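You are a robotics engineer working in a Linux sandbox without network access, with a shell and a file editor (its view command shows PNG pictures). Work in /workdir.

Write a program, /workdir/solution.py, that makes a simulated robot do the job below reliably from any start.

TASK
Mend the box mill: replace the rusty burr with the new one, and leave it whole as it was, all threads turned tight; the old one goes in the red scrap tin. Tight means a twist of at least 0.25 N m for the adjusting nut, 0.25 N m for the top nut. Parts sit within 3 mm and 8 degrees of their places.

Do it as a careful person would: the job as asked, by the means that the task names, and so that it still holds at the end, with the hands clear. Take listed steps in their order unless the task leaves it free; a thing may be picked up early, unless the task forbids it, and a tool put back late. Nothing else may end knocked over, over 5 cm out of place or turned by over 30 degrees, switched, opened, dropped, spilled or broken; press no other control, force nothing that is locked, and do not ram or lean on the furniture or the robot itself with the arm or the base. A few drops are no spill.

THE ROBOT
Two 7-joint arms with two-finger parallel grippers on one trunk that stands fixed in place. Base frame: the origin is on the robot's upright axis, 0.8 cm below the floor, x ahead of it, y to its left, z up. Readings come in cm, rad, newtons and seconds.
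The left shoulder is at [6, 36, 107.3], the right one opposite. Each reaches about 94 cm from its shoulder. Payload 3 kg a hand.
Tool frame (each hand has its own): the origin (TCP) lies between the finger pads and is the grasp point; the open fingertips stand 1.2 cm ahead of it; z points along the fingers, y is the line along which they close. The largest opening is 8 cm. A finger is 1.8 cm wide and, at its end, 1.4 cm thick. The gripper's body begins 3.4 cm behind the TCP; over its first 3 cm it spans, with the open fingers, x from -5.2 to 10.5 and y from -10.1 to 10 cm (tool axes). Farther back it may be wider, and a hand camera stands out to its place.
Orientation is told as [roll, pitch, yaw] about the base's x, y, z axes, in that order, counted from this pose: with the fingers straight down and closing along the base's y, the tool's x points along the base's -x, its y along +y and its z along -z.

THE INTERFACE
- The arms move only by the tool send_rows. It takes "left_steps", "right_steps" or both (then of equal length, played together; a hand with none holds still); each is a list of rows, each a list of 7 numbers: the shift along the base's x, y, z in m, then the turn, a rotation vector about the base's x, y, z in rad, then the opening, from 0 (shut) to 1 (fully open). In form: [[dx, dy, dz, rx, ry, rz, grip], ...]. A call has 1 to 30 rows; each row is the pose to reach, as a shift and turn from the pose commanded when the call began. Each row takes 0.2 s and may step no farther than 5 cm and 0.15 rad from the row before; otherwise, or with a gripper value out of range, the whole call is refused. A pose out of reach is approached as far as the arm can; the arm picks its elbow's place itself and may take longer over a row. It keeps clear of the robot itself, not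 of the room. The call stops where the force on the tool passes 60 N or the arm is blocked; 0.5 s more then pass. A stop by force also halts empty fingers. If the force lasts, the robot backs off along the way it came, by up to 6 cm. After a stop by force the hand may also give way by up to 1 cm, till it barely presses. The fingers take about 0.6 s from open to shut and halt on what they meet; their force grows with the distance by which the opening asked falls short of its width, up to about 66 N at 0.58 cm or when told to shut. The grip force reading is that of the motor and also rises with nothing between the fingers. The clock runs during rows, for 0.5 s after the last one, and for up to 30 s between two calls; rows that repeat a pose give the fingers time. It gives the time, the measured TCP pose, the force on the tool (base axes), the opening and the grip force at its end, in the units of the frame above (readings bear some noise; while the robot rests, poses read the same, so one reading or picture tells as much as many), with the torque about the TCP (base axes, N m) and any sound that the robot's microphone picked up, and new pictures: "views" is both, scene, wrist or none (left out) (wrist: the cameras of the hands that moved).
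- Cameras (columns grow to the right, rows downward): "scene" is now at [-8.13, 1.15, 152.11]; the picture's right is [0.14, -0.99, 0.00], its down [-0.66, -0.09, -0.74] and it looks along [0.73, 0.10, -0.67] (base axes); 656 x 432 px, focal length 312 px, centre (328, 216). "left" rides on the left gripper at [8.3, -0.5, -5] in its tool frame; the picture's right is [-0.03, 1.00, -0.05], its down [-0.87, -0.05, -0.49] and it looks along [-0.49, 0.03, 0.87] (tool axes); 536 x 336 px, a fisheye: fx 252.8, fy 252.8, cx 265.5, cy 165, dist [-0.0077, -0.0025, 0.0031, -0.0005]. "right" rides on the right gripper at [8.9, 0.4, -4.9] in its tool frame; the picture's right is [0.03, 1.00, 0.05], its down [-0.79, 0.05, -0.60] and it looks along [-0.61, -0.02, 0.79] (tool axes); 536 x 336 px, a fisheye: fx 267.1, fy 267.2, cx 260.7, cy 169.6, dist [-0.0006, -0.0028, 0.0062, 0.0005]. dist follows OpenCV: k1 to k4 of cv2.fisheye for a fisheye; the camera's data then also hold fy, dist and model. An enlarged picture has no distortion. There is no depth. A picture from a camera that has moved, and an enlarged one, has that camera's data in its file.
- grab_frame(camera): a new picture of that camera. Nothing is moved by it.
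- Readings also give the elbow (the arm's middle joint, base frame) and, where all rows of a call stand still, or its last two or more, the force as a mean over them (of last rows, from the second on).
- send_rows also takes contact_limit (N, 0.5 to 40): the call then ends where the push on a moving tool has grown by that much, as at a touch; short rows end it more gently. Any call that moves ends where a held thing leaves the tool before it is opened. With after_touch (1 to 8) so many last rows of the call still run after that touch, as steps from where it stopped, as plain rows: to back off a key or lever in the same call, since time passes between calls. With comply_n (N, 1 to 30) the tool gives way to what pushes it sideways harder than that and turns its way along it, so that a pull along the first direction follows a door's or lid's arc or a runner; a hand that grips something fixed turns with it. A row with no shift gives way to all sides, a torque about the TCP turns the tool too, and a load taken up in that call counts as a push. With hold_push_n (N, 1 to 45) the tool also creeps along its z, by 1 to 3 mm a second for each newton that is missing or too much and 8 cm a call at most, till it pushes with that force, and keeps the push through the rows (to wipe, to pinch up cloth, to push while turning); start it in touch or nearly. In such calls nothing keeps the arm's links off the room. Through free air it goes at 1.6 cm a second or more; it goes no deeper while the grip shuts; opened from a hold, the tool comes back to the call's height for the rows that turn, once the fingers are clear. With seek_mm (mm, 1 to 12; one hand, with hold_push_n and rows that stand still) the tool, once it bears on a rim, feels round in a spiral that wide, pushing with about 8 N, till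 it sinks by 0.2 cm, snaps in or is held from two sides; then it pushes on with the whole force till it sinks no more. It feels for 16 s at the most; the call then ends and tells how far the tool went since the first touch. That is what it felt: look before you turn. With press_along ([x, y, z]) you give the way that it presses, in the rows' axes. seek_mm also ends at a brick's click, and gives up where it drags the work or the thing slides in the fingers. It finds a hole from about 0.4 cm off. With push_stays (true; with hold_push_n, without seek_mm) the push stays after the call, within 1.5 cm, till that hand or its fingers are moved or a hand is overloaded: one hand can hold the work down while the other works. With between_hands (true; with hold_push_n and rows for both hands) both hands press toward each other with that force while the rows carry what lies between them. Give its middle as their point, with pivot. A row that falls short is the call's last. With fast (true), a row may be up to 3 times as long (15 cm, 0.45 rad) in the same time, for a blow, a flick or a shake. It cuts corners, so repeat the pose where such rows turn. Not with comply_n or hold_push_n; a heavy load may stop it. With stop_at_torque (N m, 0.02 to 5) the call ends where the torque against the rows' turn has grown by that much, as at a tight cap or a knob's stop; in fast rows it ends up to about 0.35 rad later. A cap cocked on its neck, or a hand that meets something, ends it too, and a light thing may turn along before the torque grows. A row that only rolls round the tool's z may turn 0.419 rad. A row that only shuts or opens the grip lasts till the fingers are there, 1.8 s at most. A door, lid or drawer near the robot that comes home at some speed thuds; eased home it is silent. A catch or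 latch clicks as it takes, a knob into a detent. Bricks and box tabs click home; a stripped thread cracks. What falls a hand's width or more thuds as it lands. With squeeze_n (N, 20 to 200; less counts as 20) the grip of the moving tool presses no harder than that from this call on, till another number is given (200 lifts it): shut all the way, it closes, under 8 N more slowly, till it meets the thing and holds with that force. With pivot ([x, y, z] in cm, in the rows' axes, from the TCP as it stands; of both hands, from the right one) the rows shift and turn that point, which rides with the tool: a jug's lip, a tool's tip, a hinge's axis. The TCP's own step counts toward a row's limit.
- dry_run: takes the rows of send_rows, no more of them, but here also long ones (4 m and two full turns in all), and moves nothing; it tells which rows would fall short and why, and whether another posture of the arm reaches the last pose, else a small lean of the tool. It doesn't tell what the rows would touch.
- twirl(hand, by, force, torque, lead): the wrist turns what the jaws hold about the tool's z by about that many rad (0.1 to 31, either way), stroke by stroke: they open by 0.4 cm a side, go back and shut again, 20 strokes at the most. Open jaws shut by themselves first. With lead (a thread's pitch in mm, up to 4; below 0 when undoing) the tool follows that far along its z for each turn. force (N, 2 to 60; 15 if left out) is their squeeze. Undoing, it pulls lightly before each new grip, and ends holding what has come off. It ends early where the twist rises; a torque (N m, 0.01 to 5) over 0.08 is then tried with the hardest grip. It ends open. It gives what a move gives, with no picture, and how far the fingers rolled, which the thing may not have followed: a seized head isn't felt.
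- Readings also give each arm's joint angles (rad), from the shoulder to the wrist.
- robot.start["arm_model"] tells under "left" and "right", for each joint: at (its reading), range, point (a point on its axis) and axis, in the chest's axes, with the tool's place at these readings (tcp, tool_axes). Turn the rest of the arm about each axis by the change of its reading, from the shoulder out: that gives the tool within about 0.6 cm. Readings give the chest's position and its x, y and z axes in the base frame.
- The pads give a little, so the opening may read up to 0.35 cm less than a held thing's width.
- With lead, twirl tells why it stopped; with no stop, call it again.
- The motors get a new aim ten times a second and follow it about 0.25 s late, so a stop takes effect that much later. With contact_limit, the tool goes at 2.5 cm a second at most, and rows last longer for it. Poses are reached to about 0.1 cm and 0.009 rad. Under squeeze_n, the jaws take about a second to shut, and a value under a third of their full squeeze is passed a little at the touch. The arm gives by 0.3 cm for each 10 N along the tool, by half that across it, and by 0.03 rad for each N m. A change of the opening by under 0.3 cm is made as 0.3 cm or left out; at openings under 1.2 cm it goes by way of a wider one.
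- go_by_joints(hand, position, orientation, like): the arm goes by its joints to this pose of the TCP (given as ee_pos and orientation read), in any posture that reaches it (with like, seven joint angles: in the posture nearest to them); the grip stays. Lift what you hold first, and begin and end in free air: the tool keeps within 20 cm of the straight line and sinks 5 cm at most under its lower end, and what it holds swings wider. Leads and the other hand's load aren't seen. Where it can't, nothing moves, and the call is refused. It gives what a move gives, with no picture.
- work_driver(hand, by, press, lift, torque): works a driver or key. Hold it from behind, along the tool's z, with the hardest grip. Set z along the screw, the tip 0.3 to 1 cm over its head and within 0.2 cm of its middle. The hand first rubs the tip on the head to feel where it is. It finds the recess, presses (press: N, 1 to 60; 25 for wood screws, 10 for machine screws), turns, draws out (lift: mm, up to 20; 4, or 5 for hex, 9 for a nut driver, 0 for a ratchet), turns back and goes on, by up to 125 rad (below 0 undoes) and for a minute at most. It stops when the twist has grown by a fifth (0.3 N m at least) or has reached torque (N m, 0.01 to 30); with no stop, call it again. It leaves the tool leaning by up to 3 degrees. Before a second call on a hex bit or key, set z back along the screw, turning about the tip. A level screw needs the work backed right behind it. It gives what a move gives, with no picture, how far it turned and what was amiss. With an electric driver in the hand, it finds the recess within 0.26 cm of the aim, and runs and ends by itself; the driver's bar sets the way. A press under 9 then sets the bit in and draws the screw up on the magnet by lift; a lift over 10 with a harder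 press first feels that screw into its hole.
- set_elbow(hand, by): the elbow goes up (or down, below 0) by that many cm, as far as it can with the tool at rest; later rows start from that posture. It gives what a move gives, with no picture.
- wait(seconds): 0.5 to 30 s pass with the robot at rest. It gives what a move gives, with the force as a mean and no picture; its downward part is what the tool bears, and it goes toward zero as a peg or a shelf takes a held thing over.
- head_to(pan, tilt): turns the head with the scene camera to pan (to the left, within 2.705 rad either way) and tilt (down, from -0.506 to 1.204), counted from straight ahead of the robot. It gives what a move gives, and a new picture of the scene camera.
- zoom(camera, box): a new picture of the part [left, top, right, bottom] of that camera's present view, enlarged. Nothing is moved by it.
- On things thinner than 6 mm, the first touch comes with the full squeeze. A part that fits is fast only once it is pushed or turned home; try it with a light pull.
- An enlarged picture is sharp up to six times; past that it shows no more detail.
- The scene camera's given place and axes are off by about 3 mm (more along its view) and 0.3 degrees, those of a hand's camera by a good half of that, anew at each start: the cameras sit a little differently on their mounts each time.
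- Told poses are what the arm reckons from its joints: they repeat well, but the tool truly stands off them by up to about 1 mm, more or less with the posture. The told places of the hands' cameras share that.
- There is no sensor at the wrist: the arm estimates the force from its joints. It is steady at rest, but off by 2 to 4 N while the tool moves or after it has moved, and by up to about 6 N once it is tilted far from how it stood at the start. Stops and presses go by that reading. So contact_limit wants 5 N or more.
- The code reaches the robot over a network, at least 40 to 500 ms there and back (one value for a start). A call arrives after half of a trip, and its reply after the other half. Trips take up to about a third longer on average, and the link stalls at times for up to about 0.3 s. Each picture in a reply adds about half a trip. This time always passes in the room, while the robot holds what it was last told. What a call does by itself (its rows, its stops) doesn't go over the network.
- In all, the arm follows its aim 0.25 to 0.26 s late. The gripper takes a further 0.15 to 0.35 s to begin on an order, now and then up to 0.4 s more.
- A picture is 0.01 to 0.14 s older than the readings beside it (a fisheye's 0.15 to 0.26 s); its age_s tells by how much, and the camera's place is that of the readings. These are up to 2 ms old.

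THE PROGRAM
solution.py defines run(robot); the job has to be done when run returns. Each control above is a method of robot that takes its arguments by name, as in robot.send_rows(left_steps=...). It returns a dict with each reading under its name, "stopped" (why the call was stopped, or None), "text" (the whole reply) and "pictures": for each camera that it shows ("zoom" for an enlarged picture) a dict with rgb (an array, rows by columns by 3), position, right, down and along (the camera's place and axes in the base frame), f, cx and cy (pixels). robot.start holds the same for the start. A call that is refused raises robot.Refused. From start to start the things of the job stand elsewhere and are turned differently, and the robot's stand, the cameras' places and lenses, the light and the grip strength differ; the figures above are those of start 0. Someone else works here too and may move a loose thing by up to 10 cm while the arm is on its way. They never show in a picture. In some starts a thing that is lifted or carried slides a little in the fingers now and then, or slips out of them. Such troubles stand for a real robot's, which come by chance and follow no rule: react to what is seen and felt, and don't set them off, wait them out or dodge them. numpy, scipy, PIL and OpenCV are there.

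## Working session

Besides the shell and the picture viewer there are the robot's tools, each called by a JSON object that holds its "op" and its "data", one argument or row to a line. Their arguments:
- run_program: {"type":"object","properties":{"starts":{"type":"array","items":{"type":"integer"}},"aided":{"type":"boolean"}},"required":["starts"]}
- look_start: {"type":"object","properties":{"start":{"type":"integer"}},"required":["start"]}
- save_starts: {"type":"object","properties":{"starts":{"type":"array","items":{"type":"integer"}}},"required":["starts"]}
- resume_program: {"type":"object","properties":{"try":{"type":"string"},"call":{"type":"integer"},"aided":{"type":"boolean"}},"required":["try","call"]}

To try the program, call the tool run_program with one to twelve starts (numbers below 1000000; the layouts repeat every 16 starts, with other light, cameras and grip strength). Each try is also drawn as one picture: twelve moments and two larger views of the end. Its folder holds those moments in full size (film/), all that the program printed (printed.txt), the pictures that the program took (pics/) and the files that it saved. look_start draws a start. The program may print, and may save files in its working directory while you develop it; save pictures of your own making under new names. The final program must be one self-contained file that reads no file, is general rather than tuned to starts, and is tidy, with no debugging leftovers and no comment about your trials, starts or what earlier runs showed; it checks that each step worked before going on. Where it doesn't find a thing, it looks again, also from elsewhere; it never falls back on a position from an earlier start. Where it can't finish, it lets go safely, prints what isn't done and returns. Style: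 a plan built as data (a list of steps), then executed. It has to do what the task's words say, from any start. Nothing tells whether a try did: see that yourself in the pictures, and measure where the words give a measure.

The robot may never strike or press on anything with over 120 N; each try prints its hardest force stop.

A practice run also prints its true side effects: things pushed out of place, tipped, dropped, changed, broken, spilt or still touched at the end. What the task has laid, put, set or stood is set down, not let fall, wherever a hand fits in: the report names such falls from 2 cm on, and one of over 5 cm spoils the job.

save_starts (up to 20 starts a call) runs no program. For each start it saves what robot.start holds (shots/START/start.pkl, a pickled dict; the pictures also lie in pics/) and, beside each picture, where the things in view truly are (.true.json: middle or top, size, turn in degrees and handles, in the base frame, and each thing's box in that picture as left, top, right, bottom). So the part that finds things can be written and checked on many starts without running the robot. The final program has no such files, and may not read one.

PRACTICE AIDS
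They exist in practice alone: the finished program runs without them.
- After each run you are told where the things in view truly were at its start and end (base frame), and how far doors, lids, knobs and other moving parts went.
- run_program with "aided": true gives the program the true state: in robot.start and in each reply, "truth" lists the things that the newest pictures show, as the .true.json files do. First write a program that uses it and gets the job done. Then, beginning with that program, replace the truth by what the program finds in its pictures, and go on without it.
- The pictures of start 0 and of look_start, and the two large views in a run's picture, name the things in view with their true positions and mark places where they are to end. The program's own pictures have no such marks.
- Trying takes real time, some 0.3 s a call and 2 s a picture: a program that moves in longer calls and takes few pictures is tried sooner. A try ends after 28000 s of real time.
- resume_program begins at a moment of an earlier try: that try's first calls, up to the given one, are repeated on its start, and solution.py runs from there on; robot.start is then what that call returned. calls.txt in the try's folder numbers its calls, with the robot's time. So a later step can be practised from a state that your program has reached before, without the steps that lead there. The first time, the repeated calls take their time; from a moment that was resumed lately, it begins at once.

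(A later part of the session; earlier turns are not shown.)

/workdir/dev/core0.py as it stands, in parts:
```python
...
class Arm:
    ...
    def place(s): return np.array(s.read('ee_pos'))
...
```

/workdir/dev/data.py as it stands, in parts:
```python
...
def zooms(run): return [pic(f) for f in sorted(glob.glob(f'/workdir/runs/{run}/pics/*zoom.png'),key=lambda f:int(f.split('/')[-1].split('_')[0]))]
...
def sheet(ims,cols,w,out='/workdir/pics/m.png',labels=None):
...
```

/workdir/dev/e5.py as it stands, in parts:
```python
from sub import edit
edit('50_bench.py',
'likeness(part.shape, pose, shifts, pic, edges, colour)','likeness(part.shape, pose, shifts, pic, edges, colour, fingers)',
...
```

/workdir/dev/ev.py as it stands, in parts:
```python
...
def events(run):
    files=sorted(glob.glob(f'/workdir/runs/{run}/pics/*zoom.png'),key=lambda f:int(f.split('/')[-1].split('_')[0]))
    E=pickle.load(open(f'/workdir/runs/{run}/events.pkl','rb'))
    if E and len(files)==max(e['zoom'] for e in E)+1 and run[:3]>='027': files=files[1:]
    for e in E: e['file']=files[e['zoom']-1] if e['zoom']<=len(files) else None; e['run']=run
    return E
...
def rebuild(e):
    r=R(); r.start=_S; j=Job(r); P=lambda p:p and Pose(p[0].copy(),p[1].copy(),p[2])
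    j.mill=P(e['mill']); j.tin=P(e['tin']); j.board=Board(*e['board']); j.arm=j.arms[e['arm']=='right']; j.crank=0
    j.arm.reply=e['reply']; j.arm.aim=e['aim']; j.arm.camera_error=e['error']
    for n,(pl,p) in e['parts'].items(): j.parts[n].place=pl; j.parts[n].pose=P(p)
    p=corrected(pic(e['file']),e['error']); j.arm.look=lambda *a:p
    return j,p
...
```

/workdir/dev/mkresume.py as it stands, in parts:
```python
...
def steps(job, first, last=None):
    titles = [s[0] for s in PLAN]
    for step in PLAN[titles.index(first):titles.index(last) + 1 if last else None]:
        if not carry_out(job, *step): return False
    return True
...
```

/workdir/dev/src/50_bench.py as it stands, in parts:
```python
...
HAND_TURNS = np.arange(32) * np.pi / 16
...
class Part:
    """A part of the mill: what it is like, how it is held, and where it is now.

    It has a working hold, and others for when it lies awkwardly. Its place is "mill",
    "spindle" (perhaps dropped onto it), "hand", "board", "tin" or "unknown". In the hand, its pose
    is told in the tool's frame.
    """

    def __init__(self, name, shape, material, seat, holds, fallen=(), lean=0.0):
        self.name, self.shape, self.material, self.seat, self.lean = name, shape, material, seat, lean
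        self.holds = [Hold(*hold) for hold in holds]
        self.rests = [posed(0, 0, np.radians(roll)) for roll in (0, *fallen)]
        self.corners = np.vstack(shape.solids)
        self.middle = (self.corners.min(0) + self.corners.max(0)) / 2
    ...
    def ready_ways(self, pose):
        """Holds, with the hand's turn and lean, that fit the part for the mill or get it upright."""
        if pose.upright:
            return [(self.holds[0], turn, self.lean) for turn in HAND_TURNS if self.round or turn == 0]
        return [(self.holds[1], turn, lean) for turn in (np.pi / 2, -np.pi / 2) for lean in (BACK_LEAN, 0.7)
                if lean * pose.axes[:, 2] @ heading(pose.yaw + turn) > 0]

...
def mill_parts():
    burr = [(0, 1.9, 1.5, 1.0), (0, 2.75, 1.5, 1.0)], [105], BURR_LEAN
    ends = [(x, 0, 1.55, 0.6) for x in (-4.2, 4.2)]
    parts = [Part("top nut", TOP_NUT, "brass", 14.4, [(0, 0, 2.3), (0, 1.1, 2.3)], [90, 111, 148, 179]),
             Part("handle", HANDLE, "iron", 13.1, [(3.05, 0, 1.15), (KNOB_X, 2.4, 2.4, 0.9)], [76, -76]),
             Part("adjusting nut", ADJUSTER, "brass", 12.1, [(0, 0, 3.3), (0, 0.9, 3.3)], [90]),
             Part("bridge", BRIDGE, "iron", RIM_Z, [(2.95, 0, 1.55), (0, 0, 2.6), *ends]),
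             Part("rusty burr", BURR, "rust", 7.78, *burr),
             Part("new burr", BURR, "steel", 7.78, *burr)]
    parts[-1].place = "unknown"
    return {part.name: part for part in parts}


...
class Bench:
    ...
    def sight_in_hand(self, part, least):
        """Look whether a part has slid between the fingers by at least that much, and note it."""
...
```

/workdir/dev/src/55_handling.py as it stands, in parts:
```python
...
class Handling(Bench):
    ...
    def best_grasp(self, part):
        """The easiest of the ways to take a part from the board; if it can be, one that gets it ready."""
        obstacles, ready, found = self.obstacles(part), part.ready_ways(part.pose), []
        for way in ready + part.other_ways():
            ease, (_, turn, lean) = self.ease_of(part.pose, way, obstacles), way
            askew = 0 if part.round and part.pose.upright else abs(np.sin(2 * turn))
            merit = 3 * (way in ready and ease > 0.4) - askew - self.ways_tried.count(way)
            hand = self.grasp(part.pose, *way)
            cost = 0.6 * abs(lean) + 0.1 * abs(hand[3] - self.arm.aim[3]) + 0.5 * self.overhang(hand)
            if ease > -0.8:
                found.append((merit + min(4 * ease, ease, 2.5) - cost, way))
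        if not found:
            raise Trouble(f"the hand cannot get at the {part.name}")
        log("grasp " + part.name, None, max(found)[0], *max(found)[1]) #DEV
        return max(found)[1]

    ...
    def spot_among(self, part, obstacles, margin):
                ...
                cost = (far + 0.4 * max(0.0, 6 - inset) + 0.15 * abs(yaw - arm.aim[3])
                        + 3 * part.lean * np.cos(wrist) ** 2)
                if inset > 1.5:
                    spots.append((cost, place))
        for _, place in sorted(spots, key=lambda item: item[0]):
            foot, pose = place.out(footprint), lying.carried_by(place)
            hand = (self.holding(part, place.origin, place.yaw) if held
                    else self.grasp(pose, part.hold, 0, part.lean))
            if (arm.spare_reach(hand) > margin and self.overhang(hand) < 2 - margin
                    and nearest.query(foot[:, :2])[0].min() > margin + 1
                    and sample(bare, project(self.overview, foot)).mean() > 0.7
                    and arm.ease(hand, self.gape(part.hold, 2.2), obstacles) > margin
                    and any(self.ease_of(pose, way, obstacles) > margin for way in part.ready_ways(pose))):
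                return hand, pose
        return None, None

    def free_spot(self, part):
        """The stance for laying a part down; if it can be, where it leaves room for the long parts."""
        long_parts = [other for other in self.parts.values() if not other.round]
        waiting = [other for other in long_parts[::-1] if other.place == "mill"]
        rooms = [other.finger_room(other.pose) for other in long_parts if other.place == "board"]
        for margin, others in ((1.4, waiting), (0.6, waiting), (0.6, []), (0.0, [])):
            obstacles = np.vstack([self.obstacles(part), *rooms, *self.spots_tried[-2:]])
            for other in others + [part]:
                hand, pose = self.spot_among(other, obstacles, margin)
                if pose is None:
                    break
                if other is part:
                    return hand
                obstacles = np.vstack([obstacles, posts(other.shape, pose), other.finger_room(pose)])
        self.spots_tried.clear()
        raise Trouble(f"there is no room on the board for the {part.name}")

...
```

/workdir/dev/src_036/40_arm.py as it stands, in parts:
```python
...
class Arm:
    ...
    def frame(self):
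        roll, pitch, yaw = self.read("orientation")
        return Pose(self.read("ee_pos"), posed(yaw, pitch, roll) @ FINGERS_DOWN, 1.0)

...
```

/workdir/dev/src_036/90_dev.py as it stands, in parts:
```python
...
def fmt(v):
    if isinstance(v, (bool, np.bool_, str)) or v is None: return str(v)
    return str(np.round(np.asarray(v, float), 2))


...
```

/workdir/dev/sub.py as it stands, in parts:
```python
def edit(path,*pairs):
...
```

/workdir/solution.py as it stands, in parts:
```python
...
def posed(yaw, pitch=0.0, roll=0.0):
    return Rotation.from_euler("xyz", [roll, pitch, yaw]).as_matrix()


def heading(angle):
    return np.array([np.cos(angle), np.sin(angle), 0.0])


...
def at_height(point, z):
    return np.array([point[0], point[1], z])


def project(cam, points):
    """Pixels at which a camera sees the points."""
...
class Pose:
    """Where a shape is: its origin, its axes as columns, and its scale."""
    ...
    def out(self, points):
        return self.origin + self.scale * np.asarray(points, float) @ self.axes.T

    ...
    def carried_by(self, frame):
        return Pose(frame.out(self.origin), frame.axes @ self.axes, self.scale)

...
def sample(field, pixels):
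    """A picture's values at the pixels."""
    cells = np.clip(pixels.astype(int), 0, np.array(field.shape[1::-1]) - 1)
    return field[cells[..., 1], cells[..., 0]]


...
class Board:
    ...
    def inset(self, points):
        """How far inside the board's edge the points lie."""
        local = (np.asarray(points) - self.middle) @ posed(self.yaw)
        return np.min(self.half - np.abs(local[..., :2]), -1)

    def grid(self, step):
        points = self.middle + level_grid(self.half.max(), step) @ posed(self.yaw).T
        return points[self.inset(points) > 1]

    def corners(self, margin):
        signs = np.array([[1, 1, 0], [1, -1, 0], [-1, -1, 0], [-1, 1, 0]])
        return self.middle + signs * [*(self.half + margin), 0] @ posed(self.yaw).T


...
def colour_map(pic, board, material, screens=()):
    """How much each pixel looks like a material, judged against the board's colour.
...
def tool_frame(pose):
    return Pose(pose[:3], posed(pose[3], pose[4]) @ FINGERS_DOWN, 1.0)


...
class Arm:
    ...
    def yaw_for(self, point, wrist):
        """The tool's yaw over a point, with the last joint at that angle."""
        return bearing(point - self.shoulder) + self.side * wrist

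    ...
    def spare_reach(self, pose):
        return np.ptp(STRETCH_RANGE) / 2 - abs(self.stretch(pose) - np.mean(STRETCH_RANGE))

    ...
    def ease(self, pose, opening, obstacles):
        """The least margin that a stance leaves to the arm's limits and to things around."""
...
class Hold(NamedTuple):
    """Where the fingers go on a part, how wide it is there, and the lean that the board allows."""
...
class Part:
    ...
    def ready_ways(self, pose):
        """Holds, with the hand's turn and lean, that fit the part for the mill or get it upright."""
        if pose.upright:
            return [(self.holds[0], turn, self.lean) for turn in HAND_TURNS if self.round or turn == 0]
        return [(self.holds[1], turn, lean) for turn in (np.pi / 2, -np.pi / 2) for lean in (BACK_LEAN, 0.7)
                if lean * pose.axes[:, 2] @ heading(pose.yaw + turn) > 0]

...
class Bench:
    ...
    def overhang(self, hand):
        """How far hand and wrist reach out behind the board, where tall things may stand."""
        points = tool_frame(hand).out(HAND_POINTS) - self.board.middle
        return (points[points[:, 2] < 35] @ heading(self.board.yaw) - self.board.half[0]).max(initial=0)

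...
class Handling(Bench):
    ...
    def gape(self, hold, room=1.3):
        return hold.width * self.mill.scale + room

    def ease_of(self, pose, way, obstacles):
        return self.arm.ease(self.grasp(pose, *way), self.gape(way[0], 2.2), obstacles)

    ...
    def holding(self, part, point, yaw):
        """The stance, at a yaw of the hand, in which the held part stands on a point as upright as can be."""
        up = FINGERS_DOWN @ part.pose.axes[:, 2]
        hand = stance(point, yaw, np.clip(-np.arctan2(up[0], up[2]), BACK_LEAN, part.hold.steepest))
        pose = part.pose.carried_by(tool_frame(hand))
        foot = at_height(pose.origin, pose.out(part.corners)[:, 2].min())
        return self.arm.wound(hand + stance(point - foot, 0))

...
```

```bash
cd /workdir/dev && cat > t_hand.py <<'E'
from ev import *
got=[]
def log(tag,fit=None,*x): got.append((fit,x))
for run in [f.split('/')[-1] for f in sorted(glob.glob('/workdir/runs/03[346]_*'))]:
    for e in events(run):
        if e['tag']=='in hand bridge':
            j,p=rebuild(e); j.sight_in_hand(j.parts['bridge'],0.45); f,x=got[-1]
            print(run[9:],round(f.support,2),fmt(x[0]),end='; ')
E
python3 t_hand.py
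```

```text
Traceback (most recent call last):
  File "/workdir/dev/t_hand.py", line 7, in <module>
    j,p=rebuild(e); j.sight_in_hand(j.parts['bridge'],0.45); f,x=got[-1]
                    ~~~~~~~~~~~~~~~^^^^^^^^^^^^^^^^^^^^^^^^
  File "<string>", line 442, in sight_in_hand
  File "<string>", line 20, in log
AttributeError: 'NoneType' object has no attribute 'parts'
```

```bash
cd /workdir/dev && sed -i 's/^for run in/import ev; ev.log=log\nfor run in/' t_hand.py && python3 t_hand.py
```

```text
1 0.64 [-0.08 -0.03 -0.03]; 11 0.62 [-0.07  0.02  0.11]; 13 0.77 [ 0.05  0.05 -0.01]; 20 0.55 [-0.07  0.02  0.07]; 6 0.67 [ 0.04 -0.    0.04]; 101 0.72 [ 0.    0.   -0.04]; 103 0.75 [ 0.01 -0.01  0.02]; 104 0.67 [-0.11 -0.02 -0.01]; 105 0.75 [-0.01  0.03  0.08]; 106 0.81 [-0.01  0.01  0.07]; 108 0.74 [0.02 0.05 0.05]; 110 0.56 [0.06 0.02 0.03]; 111 0.67 [-0.01  0.05  0.2 ]; 112 0.5 [-0.12  0.05  0.15]; 96 0.7 [-0.08  0.02  0.01]; 98 0.66 [ 0.08  0.04 -0.03]; 99 0.71 [-0.01 -0.    0.1 ]; 161 0.56 [-5.77 -0.01 -0.02]; 161 0.52 [-5.7   0.01 -0.  ]; 161 0.48 [-5.82  0.02 -0.  ]; 162 0.77 [-0.02  0.03  0.07]; 163 0.74 [-0.09 -0.03  0.13]; 164 0.6 [ 0.07 -0.02 -0.05]; 166 0.7 [-0.   -0.01 -0.05]; 167 0.77 [ 0.05 -0.02  0.02]; 168 0.69 [-0.05  0.    0.02]; 170 0.78 [ 0.05 -0.04  0.03]; 171 0.46 [ 0.13  0.01 -0.18]; 172 0.45 [-0.07 -0.05  0.33]; 173 0.77 [-0.1  -0.01  0.14]; 174 0.66 [-0.05 -0.03  0.08]; 
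```

```bash
cd /workdir/dev; cat > exp_br.py <<'E'

def experiment(job, key):
    steps(job, "put on the bridge", "put on the adjusting nut")
E
python3 mkresume.py exp_br.py 036_start161:228 036_start161:173
```

```text
036_start161:228 603.1 grasp bridge
036_start161:173 477.2 grasp bridge
```

{"op": "resume_program", "data": {
  "try": "036_start161",
  "call": 228,
  "aided": true
}}

```text
start 161: the program ran to its end; ended at 664 s after 18 calls; force stops 0; side effects: mill bridge is still touched; picture: runs/037_start161/film.png
truly, at the start (base frame, cm): wooden box mill middle [69.7, -14.3, 85.9], turned -102.0 degrees; new burr middle [63.3, -26.1, 79.5], turned -147.0 degrees; mill bridge middle [70.2, -14.4, 89.8], turned -102.0 degrees; box mill handle middle [69.4, -18.2, 93.3], turned -102.0 degrees; adjusting nut middle [70.2, -14.4, 90.8], turned -102.0 degrees; top nut middle [70.2, -14.4, 93.7], turned 132.0 degrees; rusty burr middle [70.2, -14.4, 87.6], turned -102.0 degrees; red scrap tin top [67.3, -36.7, 78.2], turned -94.0 degrees; red scrap tin middle [67.3, -36.7, 78.7], turned 176.0 degrees; measure button middle [79.6, 26.6, 79.4], slid to -0.0 (shut 0.0, open 0.3); laser measure middle [81.3, 26.6, 77.9], turned 0.0 degrees; bottle stopper middle [106.6, 15.4, 106.9], turned -5.0 degrees; wire bail middle [106.6, 15.4, 106.4], turned to 0.0 degrees (shut 0.0, open 115.0)
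truly, at the end (base frame, cm): wooden box mill middle [69.8, -14.3, 85.9], turned -102.0 degrees; new burr middle [70.2, -14.4, 87.6], turned -158.0 degrees; mill bridge middle [74.9, -27.8, 98.0], turned -51.0 degrees; box mill handle middle [73.0, 4.5, 79.9], turned 111.0 degrees; adjusting nut middle [70.3, -28.9, 78.3], turned 16.0 degrees; top nut middle [77.7, -36.8, 78.9], turned 138.0 degrees; rusty burr middle [67.5, -36.8, 79.9], turned -13.0 degrees; red scrap tin top [67.3, -36.7, 78.2], turned -94.0 degrees; red scrap tin middle [67.3, -36.7, 78.7], turned 176.0 degrees; box mill leaflet middle [103.8, -30.3, 89.9], turned -105.0 degrees; mending board middle [76.6, -12.1, 77.2], turned -103.0 degrees; orange half middle [86.3, -59.8, 79.3], turned 30.0 degrees; orange half middle [93.0, -59.8, 79.4], turned 30.0 degrees; fruit plate middle [89.6, -61.7, 77.7], turned 30.0 degrees; orange half middle [89.6, -65.6, 79.3], turned 29.0 degrees
truly, parts that move: measure button slides from 0 (shut) to 3 (open) mm: -0 at the start, -0 to -0 on the way, -0 at the end; wire bail turns from 0 (shut) to 115 (open) degrees: 0 at the start, 0 to 0 on the way, 0 at the end
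put on the bridge: there is no room on the board for the bridge
put on the bridge: there is no room on the board for the bridge
put on the bridge: there is no room on the board for the bridge
put on the bridge: there is no room on the board for the bridge
put on the bridge: there is no room on the board for the bridge
put on the bridge: there is no room on the board for the bridge
put on the bridge: there is no room on the board for the bridge
t 664 calls 246 zooms 1 real 116 cpu 34
```

{"op": "resume_program", "data": {
  "try": "036_start161",
  "call": 173,
  "aided": true
}}

```text
start 161: the program ran to its end; ended at 576 s after 52 calls; force stops 0; side effects: none; picture: runs/038_start161/film.png
truly, at the start (base frame, cm): wooden box mill middle [69.7, -14.3, 85.9], turned -102.0 degrees; new burr middle [63.3, -26.1, 79.5], turned -147.0 degrees; mill bridge middle [70.2, -14.4, 89.8], turned -102.0 degrees; box mill handle middle [69.4, -18.2, 93.3], turned -102.0 degrees; adjusting nut middle [70.2, -14.4, 90.8], turned -102.0 degrees; top nut middle [70.2, -14.4, 93.7], turned 132.0 degrees; rusty burr middle [70.2, -14.4, 87.6], turned -102.0 degrees; red scrap tin top [67.3, -36.7, 78.2], turned -94.0 degrees; red scrap tin middle [67.3, -36.7, 78.7], turned 176.0 degrees; measure button middle [79.6, 26.6, 79.4], slid to -0.0 (shut 0.0, open 0.3); laser measure middle [81.3, 26.6, 77.9], turned 0.0 degrees; bottle stopper middle [106.6, 15.4, 106.9], turned -5.0 degrees; wire bail middle [106.6, 15.4, 106.4], turned to 0.0 degrees (shut 0.0, open 115.0)
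truly, at the end (base frame, cm): wooden box mill middle [69.8, -14.3, 85.9], turned -102.0 degrees; new burr middle [70.3, -14.5, 87.6], turned -158.0 degrees; mill bridge middle [70.3, -14.5, 89.8], turned -102.0 degrees; box mill handle middle [73.0, 4.5, 79.9], turned 111.0 degrees; adjusting nut middle [70.2, -14.4, 91.5], turned 0.0 degrees; top nut middle [77.7, -36.8, 78.9], turned 138.0 degrees; rusty burr middle [67.5, -36.8, 79.9], turned -13.0 degrees; red scrap tin top [67.3, -36.7, 78.2], turned -94.0 degrees; mending board middle [76.6, -12.1, 77.2], turned -103.0 degrees; red scrap tin middle [67.3, -36.7, 78.7], turned 176.0 degrees; box mill leaflet middle [103.8, -30.3, 89.9], turned -105.0 degrees
truly, parts that move: measure button slides from 0 (shut) to 3 (open) mm: -0 at the start, -0 to -0 on the way, -0 at the end; wire bail turns from 0 (shut) to 115 (open) degrees: 0 at the start, 0 to 0 on the way, 0 at the end
t 576 calls 225 zooms 9 real 139 cpu 6
```

```bash
cd /workdir/dev && cat src/*.py > ../solution.py; cut -c1-170 ../runs/037_start161/log.txt | head -12; cat > t_room.py <<'E'
from ev import *
import collections
e=[e for e in events('037_start161') if 'no room' in e['tag']][0]
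j,_=rebuild(e); j.overview=zooms('036_start161')[0]
for n,(h,y,t) in e['extra'].items(): j.parts[n].hold=Hold(*h)
part=j.parts['bridge']; arm=j.arm; print(part.hold, j.board.middle, j.board.yaw, j.board.half)
obstacles=j.obstacles(part); margin=0; self=j
lying = part.pose.carried_by(tool_frame(self.holding(part, np.zeros(3), 0.0))); lying.axes=posed(lying.yaw); print(lying.yaw)
footprint=lying.out(part.corners[::4]) * [1, 1, 0]
nearest = cKDTree(obstacles[obstacles[:, 2] < self.board.middle[2] + 5, :2]); bare = colour_map(self.overview, self.board, "board")
C=collections.Counter()
for point in self.board.grid(3):
    if nearest.query(point[:2])[0] < margin + 2: continue
    for wrist in np.arange(-3.1, 1.71, 0.3):
        yaw = arm.yaw_for(point, wrist); place = Pose(point, posed(yaw), 1.0)
        if self.board.inset(place.out(footprint)).min()<1.5: continue
        foot, pose = place.out(footprint), lying.carried_by(place); hand=self.holding(part, place.origin, place.yaw)
        C[tuple(map(int,(arm.spare_reach(hand) > margin, self.overhang(hand) < 2 - margin, nearest.query(foot[:, :2])[0].min() > margin + 1, sample(bare, project(self.overview, foot)).mean() > 0.7, arm.ease(hand, self.gape(part.hold, 2.2), obstacles) > margin, any(self.ease_of(pose, way, obstacles) > margin for way in part.ready_ways(pose)))))]+=1
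print(C.most_common(12))
im=j.overview['rgb'].copy()
for u,v in project(j.overview,obstacles[obstacles[:,2]<j.board.middle[2]+3]): cv2.circle(im,(int(u),int(v)),1,(0,255,0),-1)
cv2.polylines(im,[project(j.overview,j.board.corners(0)).astype(np.int32)],True,(0,0,255),1)
cv2.polylines(im,[project(j.overview,np.array([at_height(arm.shoulder+78.9*heading(t),j.board.middle[2]) for t in np.linspace(-.5,1,80)])).astype(np.int32)],False,(255,0,0),1)
sheet([im,np.dstack([bare*255]*3).astype(np.uint8)],2,640)
E
python3 t_room.py
```

```text
[231 t605 z0] == put on the bridge | 
[231 t605 z0] grasp bridge true [74.9, -27.8, 78.3] [77.8, 78.7] tilt 0 | 0.03 [-4.2   0.    1.55  0.6 ] 0.0 0.0
    232 t607.2 n4 p[77.67, -31.29, 99.02] d[ 0.04 -0.01 -0.03] o[0.002, -0.002, 2.239] F[-1.6, 1.1, 1.1] Tz0.17 w7.99 q7 -2.04 e[ 31 -39 128] {} 
    233 t613.1 n26 p[77.66, -31.32, 86.29] d[ 0.03 -0.04  0.02] o[0.002, 0.0, 2.241] F[1.1, -0.4, 3.3] Tz0.37 w7.99 q7 -2.007 e[ 34 -39 124] {'contact_limit': 10} 
[234 t613 z1] on board bridge sup 0.55 yaw 128.7 tilt 0.0 err [ 0.07 -0.16  0.01] true yaw -52.0 tilt 0 | 1.0 [0.55 0.37 0.38]
    235 t615.3 n2 p[77.65, -31.31, 86.28] d[ 0.02 -0.03  0.01] o[0.002, -0.002, 2.241] F[1.1, -0.4, 3.1] Tz0.37 w3.83 q7 -2.007 e[ 34 -39 124] {'squeeze_n': 200} 
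    236 t617.5 n7 p[77.66, -31.31, 83.25] d[-0.01  0.02 -0.02] o[0.002, -0.002, 2.241] F[-1.5, 0.2, 2.4] Tz0.18 w3.83 q7 -1.998 e[ 35 -39 122] {'contact_limit': 7} 
    237 t620.2 n10 p[77.69, -31.32, 79.28] d[0.02 0.01 0.01] o[0.002, 0.0, 2.241] F[-0.1, 0.4, 2.6] Tz0.21 w3.83 q7 -1.991 e[ 36 -39 120] {'contact_limit': 7} 
    238 t621.7 n2 p[77.69, -31.32, 79.25] d[ 0.02  0.01 -0.02] o[0.0, -0.002, 2.241] F[0.0, 0.5, 2.6] Tz0.2 w1.6 q7 -1.993 e[ 36 -39 120] {'squeeze_n': 200} 
    239 t622.9 n2 p[77.73, -31.32, 82.24] d[ 0.06  0.01 -0.03] o[0.0, 0.0, 2.239] F[-0.5, -0.1, -0.7] Tz0.19 w1.6 q7 -1.997 e[ 35 -39 122] {} 
[239 t623 z1] TROUBLE there is no room on the board for the bridge / put on the bridge true [74.9, -27.7, 81.2] [80.8, 81.7] tilt 0 | 
    240 t634.4 n30 p[77.74, -31.33, 97.05] d[ 0.07  0.   -0.02] o[0.002, 0.0, 2.239] F[-0.6, 1.0, -0.3] Tz-0.08 w1.6 q7 -2.035 e[ 32 -39 128] {'contact_limit': 10} 
Hold(x=-4.2, z=0, width=1.55, steepest=0.6) [ 77.36 -12.18  77.85] -0.23561944901923448 [13.8 31.6]
0.004533047751923728
[((0, 1, 1, 1, 0, 0), 295), ((0, 0, 1, 1, 0, 0), 136), ((1, 1, 0, 1, 0, 0), 118), ((1, 1, 0, 0, 0, 0), 112), ((0, 1, 0, 1, 0, 0), 62), ((1, 1, 1, 1, 0, 0), 61), ((0, 0, 1, 0, 0, 0), 40), ((0, 0, 0, 0, 0, 0), 32), ((1, 1, 1, 0, 0, 0), 29), ((1, 0, 1, 1, 1, 0), 20), ((1, 0, 1, 0, 0, 0), 13), ((0, 1, 1, 0, 0, 0), 12)]
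```

View /workdir/pics/m.png

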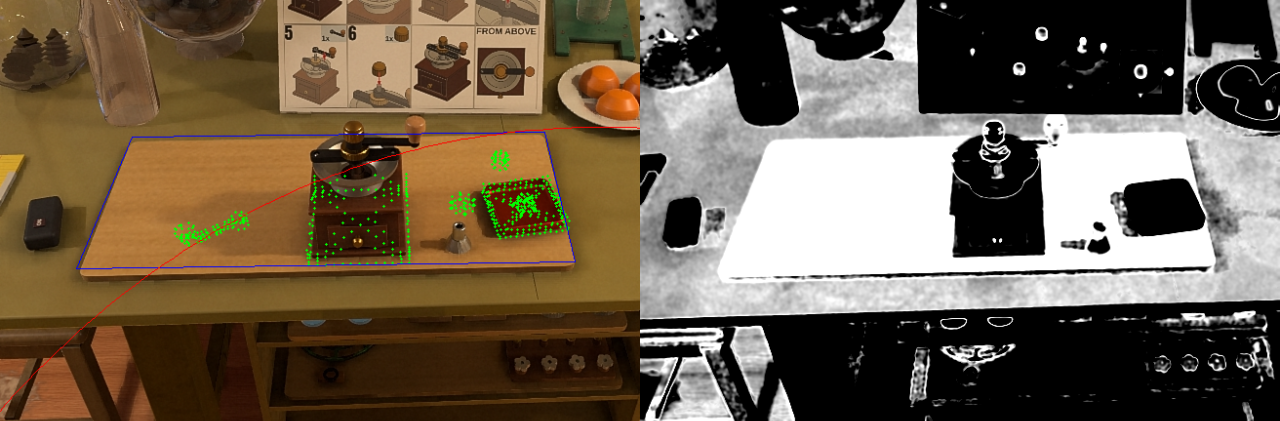

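```bash
cd /workdir/dev && python3 - <<'E'
from sub import edit
edit('50_bench.py',
'''It has a working hold, and others for when it lies awkwardly. Its place is "mill",
    "spindle" (perhaps dropped onto it), "hand", "board", "tin" or "unknown". In the hand, its pose
    is told in the tool's frame.''',
'''Its first hold is the usual one, its last one serves when it lies awkwardly. Its place is "mill",
    "spindle" (perhaps dropped onto it), "hand", "board", "tin" or "unknown". In the hand, its pose
    is told in the tool's frame.''',
'''            return [(self.holds[0], turn, self.lean) for turn in HAND_TURNS if self.round or turn == 0]
        return [(self.holds[1], turn''', '''            turns = HAND_TURNS if self.round else [0.0]
            return [(hold, turn, self.lean) for hold in self.holds[:-1] for turn in turns]
        return [(self.holds[-1], turn''',
'''    ends = [(x, 0, 1.55, 0.6) for x in (-4.2, 4.2)]
''', '',
'''[(2.95, 0, 1.55), (0, 0, 2.6), *ends]),''', '''
                  [*((x, 0, 1.55, 0.6) for x in (2.95, -2.95, 4.2, -4.2)), (0, 0, 2.6)]),''',
'RIM_Z, \n', 'RIM_Z,\n')
edit('55_handling.py',
'ease, (_, turn, lean) = self.ease_of', 'ease, (hold, turn, lean) = self.ease_of',
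'''- askew - self.ways_tried.count(way)
''', '''+ 2 * (hold is part.holds[0]) - askew
''',
'merit + min(4 * ease, ease, 2.5) - cost,', 'merit + min(4 * ease, ease, 2.5) - cost - self.ways_tried.count(way),',
'''                    and any(self.ease_of(pose, way, obstacles) > margin for way in part.ready_ways(pose))):
''', '''                    and (margin < 0 or any(ease > margin for ease in later))):
''',
'''            if (arm.spare_reach(hand) > margin and''', '''            later = (self.ease_of(pose, way, obstacles) for way in part.ready_ways(pose))
            if (arm.spare_reach(hand) > margin and''',
'(0.6, []), (0.0, [])):', '(0.6, []), (0.0, []), (-0.3, [])):')
E
grep -n "holds\[" src/*.py | cut -c1-170; sed -n '/^def mill_parts/,/^def meeting/p' src/50_bench.py; python3 t_plan.py 0 1 2 3 4 5 6 7 8 9 10 11 12 13 14 15 | cut -c1-200; python3 mkresume.py exp_br.py 036_start161:228
```

```text
src/50_bench.py:34:        self.round, self.threaded = self.holds[0].x == 0, material == "brass"
src/50_bench.py:35:        self.place, self.pose, self.hold = "mill", None, self.holds[0]
src/50_bench.py:44:        return pose.out([[self.holds[0].x, side, 0] for side in (-2.5, 2.5)])
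src/50_bench.py:57:            return [(hold, turn, self.lean) for hold in self.holds[:-1] for turn in turns]
src/50_bench.py:58:        return [(self.holds[-1], turn, lean) for turn in (np.pi / 2, -np.pi / 2) for lean in (BACK_LEAN, 0.7)
src/50_bench.py:64:            return [(hold, turn, lean) for hold in self.holds[1:] for lean in (BACK_LEAN, 0.0, hold.steepest)
src/55_handling.py:32:            merit = 3 * (way in ready and ease > 0.4) + 2 * (hold is part.holds[0]) - askew
src/55_handling.py:52:        if width < 0.3 or part.hold is part.holds[0] and abs(width - self.gape(part.hold, 0)) > 0.35:
src/60_job.py:120:        part.hold, part.place = part.holds[0], "unknown" if place == "spindle" else place
def mill_parts():
    burr = [(0, 1.9, 1.5, 1.0), (0, 2.75, 1.5, 1.0)], [105], BURR_LEAN
    parts = [Part("top nut", TOP_NUT, "brass", 14.4, [(0, 0, 2.3), (0, 1.1, 2.3)], [90, 111, 148, 179]),
             Part("handle", HANDLE, "iron", 13.1, [(3.05, 0, 1.15), (KNOB_X, 2.4, 2.4, 0.9)], [76, -76]),
             Part("adjusting nut", ADJUSTER, "brass", 12.1, [(0, 0, 3.3), (0, 0.9, 3.3)], [90]),
             Part("bridge", BRIDGE, "iron", RIM_Z,
                  [*((x, 0, 1.55, 0.6) for x in (2.95, -2.95, 4.2, -4.2)), (0, 0, 2.6)]),
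             Part("rusty burr", BURR, "rust", 7.78, *burr),
             Part("new burr", BURR, "steel", 7.78, *burr)]
    parts[-1].place = "unknown"
    return {part.name: part for part in parts}


def meeting_point(eyes, points):
0 l -16.2 [  8. -19.]i13 [-8. 16.]i6 [ -1. -20.]i4 [ 1. 19.]i10 burr [ -4. -12.] [4.52 0.68] [True, True, True, True] 7.9
1 r -8.9 [ 0. 22.]i4 [ 3. 18.]i7 [  5. -22.]i7 [  4. -14.]i10 burr [ -7. -12.] [4.52 0.68] [True, True, True, True] 10.4
2 l -3.4 [-12. -11.]i6 [-2. 26.]i11 [-6. 29.]i7 [-3. 17.]i12 burr [-15.  -3.] [3.73 0.68] [True, True, True, True] 5.4
3 r 3.1 [-15. -15.]i5 [ -6. -20.]i13 [-6. 14.]i5 [ -6. -16.]i14 burr [-11.  -9.] [3.14 0.68] [True, True, True, True] 10.4
4 l -3.1 [ -6. -14.]i7 [-5. 16.]i4 [-2. 23.]i6 [ 4. 16.]i13 burr [-14. -19.] [2.75 0.68] [True, True, True, True] 5.5
5 l -22.2 [  3. -22.]i5 [ 10. -14.]i14 [-4. 22.]i8 [ 1. 16.]i11 burr [  4. -16.] [5.11 0.68] [True, True, True, True] 7.3
6 l -8.6 [ 2. 19.]i6 [ 7. 17.]i7 [ -6. -18.]i4 [  2. -17.]i11 burr [ -3. -12.] [4.52 0.68] [True, True, True, True] 5.1
7 l -20.7 [ 1. 17.]i8 [-6. 16.]i7 [  7. -23.]i13 [  3. -16.]i11 burr [ -4. -20.] [3.73 0.68] [True, True, True, True] 6.5
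8 r -6.6 [ -6. -18.]i6 [-3. 18.]i4 [  9. -24.]i9 [  4. -16.]i15 burr [ -8. -14.] [3.14 0.68] [True, True, True, True] 6.9
9 l -9.1 [-5. 22.]i9 [ -2. -17.]i14 [-11.  20.]i8 [-3. 18.]i12 burr [ -5. -12.] [3.93 0.68] [True, True, True, True] 5.8
10 l -21.0 [-7. 13.]i8 [  6. -17.]i14 [-12.  14.]i5 [  1. -22.]i8 burr [  3. -12.] [4.91 0.68] [True, True, True, True] 4.3
11 l -6.8 [-9. 13.]i7 [-7. 18.]i8 [-0. 29.]i7 [-1. 18.]i14 burr [-12.   0.] [3.14 1.  ] [True, True, True, True] 5.0
12 l -4.8 [-4. 22.]i7 [ -3. -17.]i8 [-6. 15.]i6 [ 2. 17.]i13 burr [ -9. -20.] [2.75 0.68] [True, True, True, True] 4.9
13 l -3.6 [ 3. 18.]i8 [-2. 18.]i8 [-9. 19.]i5 [ -7. -14.]i10 burr [-14. -11.] [4.32 0.68] [True, True, True, True] 5.6
14 l -3.5 [ -4. -20.]i7 [-11.  18.]i3 [ -3. -14.]i9 [ 1. 18.]i7 burr [-11. -25.] [4.12 0.68] [True, True, True, True] 6.6
15 l -0.3 [-8. 15.]i8 [-2. 18.]i6 [-11.  20.]i5 [ -7. -15.]i11 burr [-15.  -8.] [4.52 0.68] [True, True, True, True] 5.4
036_start161:228 603.1 grasp bridge
```

{"op": "resume_program", "data": {
  "try": "036_start161",
  "call": 228,
  "aided": true
}}

```text
start 161: the program ran to its end; ended at 687 s after 44 calls; force stops 0; side effects: none; picture: runs/039_start161/film.png
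truly, at the start (base frame, cm): wooden box mill middle [69.7, -14.3, 85.9], turned -102.0 degrees; new burr middle [63.3, -26.1, 79.5], turned -147.0 degrees; mill bridge middle [70.2, -14.4, 89.8], turned -102.0 degrees; box mill handle middle [69.4, -18.2, 93.3], turned -102.0 degrees; adjusting nut middle [70.2, -14.4, 90.8], turned -102.0 degrees; top nut middle [70.2, -14.4, 93.7], turned 132.0 degrees; rusty burr middle [70.2, -14.4, 87.6], turned -102.0 degrees; red scrap tin top [67.3, -36.7, 78.2], turned -94.0 degrees; red scrap tin middle [67.3, -36.7, 78.7], turned 176.0 degrees; measure button middle [79.6, 26.6, 79.4], slid to -0.0 (shut 0.0, open 0.3); laser measure middle [81.3, 26.6, 77.9], turned 0.0 degrees; bottle stopper middle [106.6, 15.4, 106.9], turned -5.0 degrees; wire bail middle [106.6, 15.4, 106.4], turned to 0.0 degrees (shut 0.0, open 115.0)
truly, at the end (base frame, cm): wooden box mill middle [69.7, -14.3, 85.9], turned -102.0 degrees; new burr middle [70.2, -14.4, 87.6], turned -158.0 degrees; mill bridge middle [70.2, -14.3, 89.8], turned -102.0 degrees; box mill handle middle [73.0, 4.5, 79.9], turned 111.0 degrees; adjusting nut middle [70.2, -14.4, 91.5], turned 0.0 degrees; top nut middle [77.7, -36.8, 78.9], turned 138.0 degrees; rusty burr middle [67.5, -36.8, 79.9], turned -13.0 degrees; red scrap tin top [67.3, -36.7, 78.2], turned -94.0 degrees; mending board middle [76.6, -12.1, 77.2], turned -103.0 degrees; red scrap tin middle [67.3, -36.7, 78.7], turned 176.0 degrees; box mill leaflet middle [103.8, -30.3, 89.9], turned -105.0 degrees
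truly, parts that move: measure button slides from 0 (shut) to 3 (open) mm: -0 at the start, -0 to -0 on the way, -0 at the end; wire bail turns from 0 (shut) to 115 (open) degrees: 0 at the start, 0 to 0 on the way, 0 at the end
t 687 calls 272 zooms 7 real 107 cpu 4
```

```bash
cd /workdir/dev; cp -r src src_040; cat final.py; python3 final.py; cd ..; wc solution.py; grep -n "DEV\|log(" solution.py | grep -v "np.log"; awk 'length>110' solution.py; python3 -m pyflakes solution.py 2>/dev/null; python3 -c "import solution"; head -30 solution.py
```

```text
import glob,ast,re,collections
src=''.join(open(f).read() for f in sorted(glob.glob('/workdir/dev/src/*.py')) if '90_' not in f)
src=''.join(l for l in src.splitlines(True) if not l.rstrip().endswith('#DEV'))
src=re.sub(r'\n+(# -{20,})',r'\n\n\n\1',src).rstrip()+'\n'
open('/workdir/solution.py','w').write(src)
tree=ast.parse(src); words=collections.Counter(re.findall(r'[A-Za-z_]\w*',src))
for n in ast.walk(tree):
    if isinstance(n,(ast.FunctionDef,ast.ClassDef)) and words[n.name]<2: print('unused def',n.name)
    if isinstance(n,ast.Name) and isinstance(n.ctx,ast.Store) and words[n.id]<2: print('unused name',n.id)
    if isinstance(n,ast.FunctionDef):
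        st={m.id for m in ast.walk(n) if isinstance(m,ast.Name) and isinstance(m.ctx,ast.Store)}|{a.arg for a in n.args.args}
        ld={m.id for m in ast.walk(n) if isinstance(m,ast.Name) and isinstance(m.ctx,ast.Load)}
        for u in st-ld-{'_','self'}: print('unused local',n.name,u)
print(len(src.splitlines()),'lines; long:',[(i+1,len(l)) for i,l in enumerate(src.splitlines()) if len(l)>110], 'DEV' in src, 'log(' in src.replace('np.log(',''))
unused def run
1804 lines; long: [] False False
 1804 10081 88416 solution.py
"""Mend the box mill: take it apart, swap the rusty burr for the new one, and put it together again.

The steps are listed in PLAN, at the end. Things are found by fitting their shapes to the cameras'
pictures; heights, seats and twists are felt.
"""
from typing import NamedTuple

import cv2
import numpy as np
from scipy.optimize import least_squares
from scipy.spatial import ConvexHull, cKDTree
from scipy.spatial.transform import Rotation


# ---------------------------------------------------------------- geometry

UP = np.array([0.0, 0.0, 1.0])
FINGERS_DOWN = np.diag([-1.0, 1.0, -1.0])


def spin(vector):
    return Rotation.from_rotvec(vector).as_matrix()


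def posed(yaw, pitch=0.0, roll=0.0):
    return Rotation.from_euler("xyz", [roll, pitch, yaw]).as_matrix()


def heading(angle):
    return np.array([np.cos(angle), np.sin(angle), 0.0])
```

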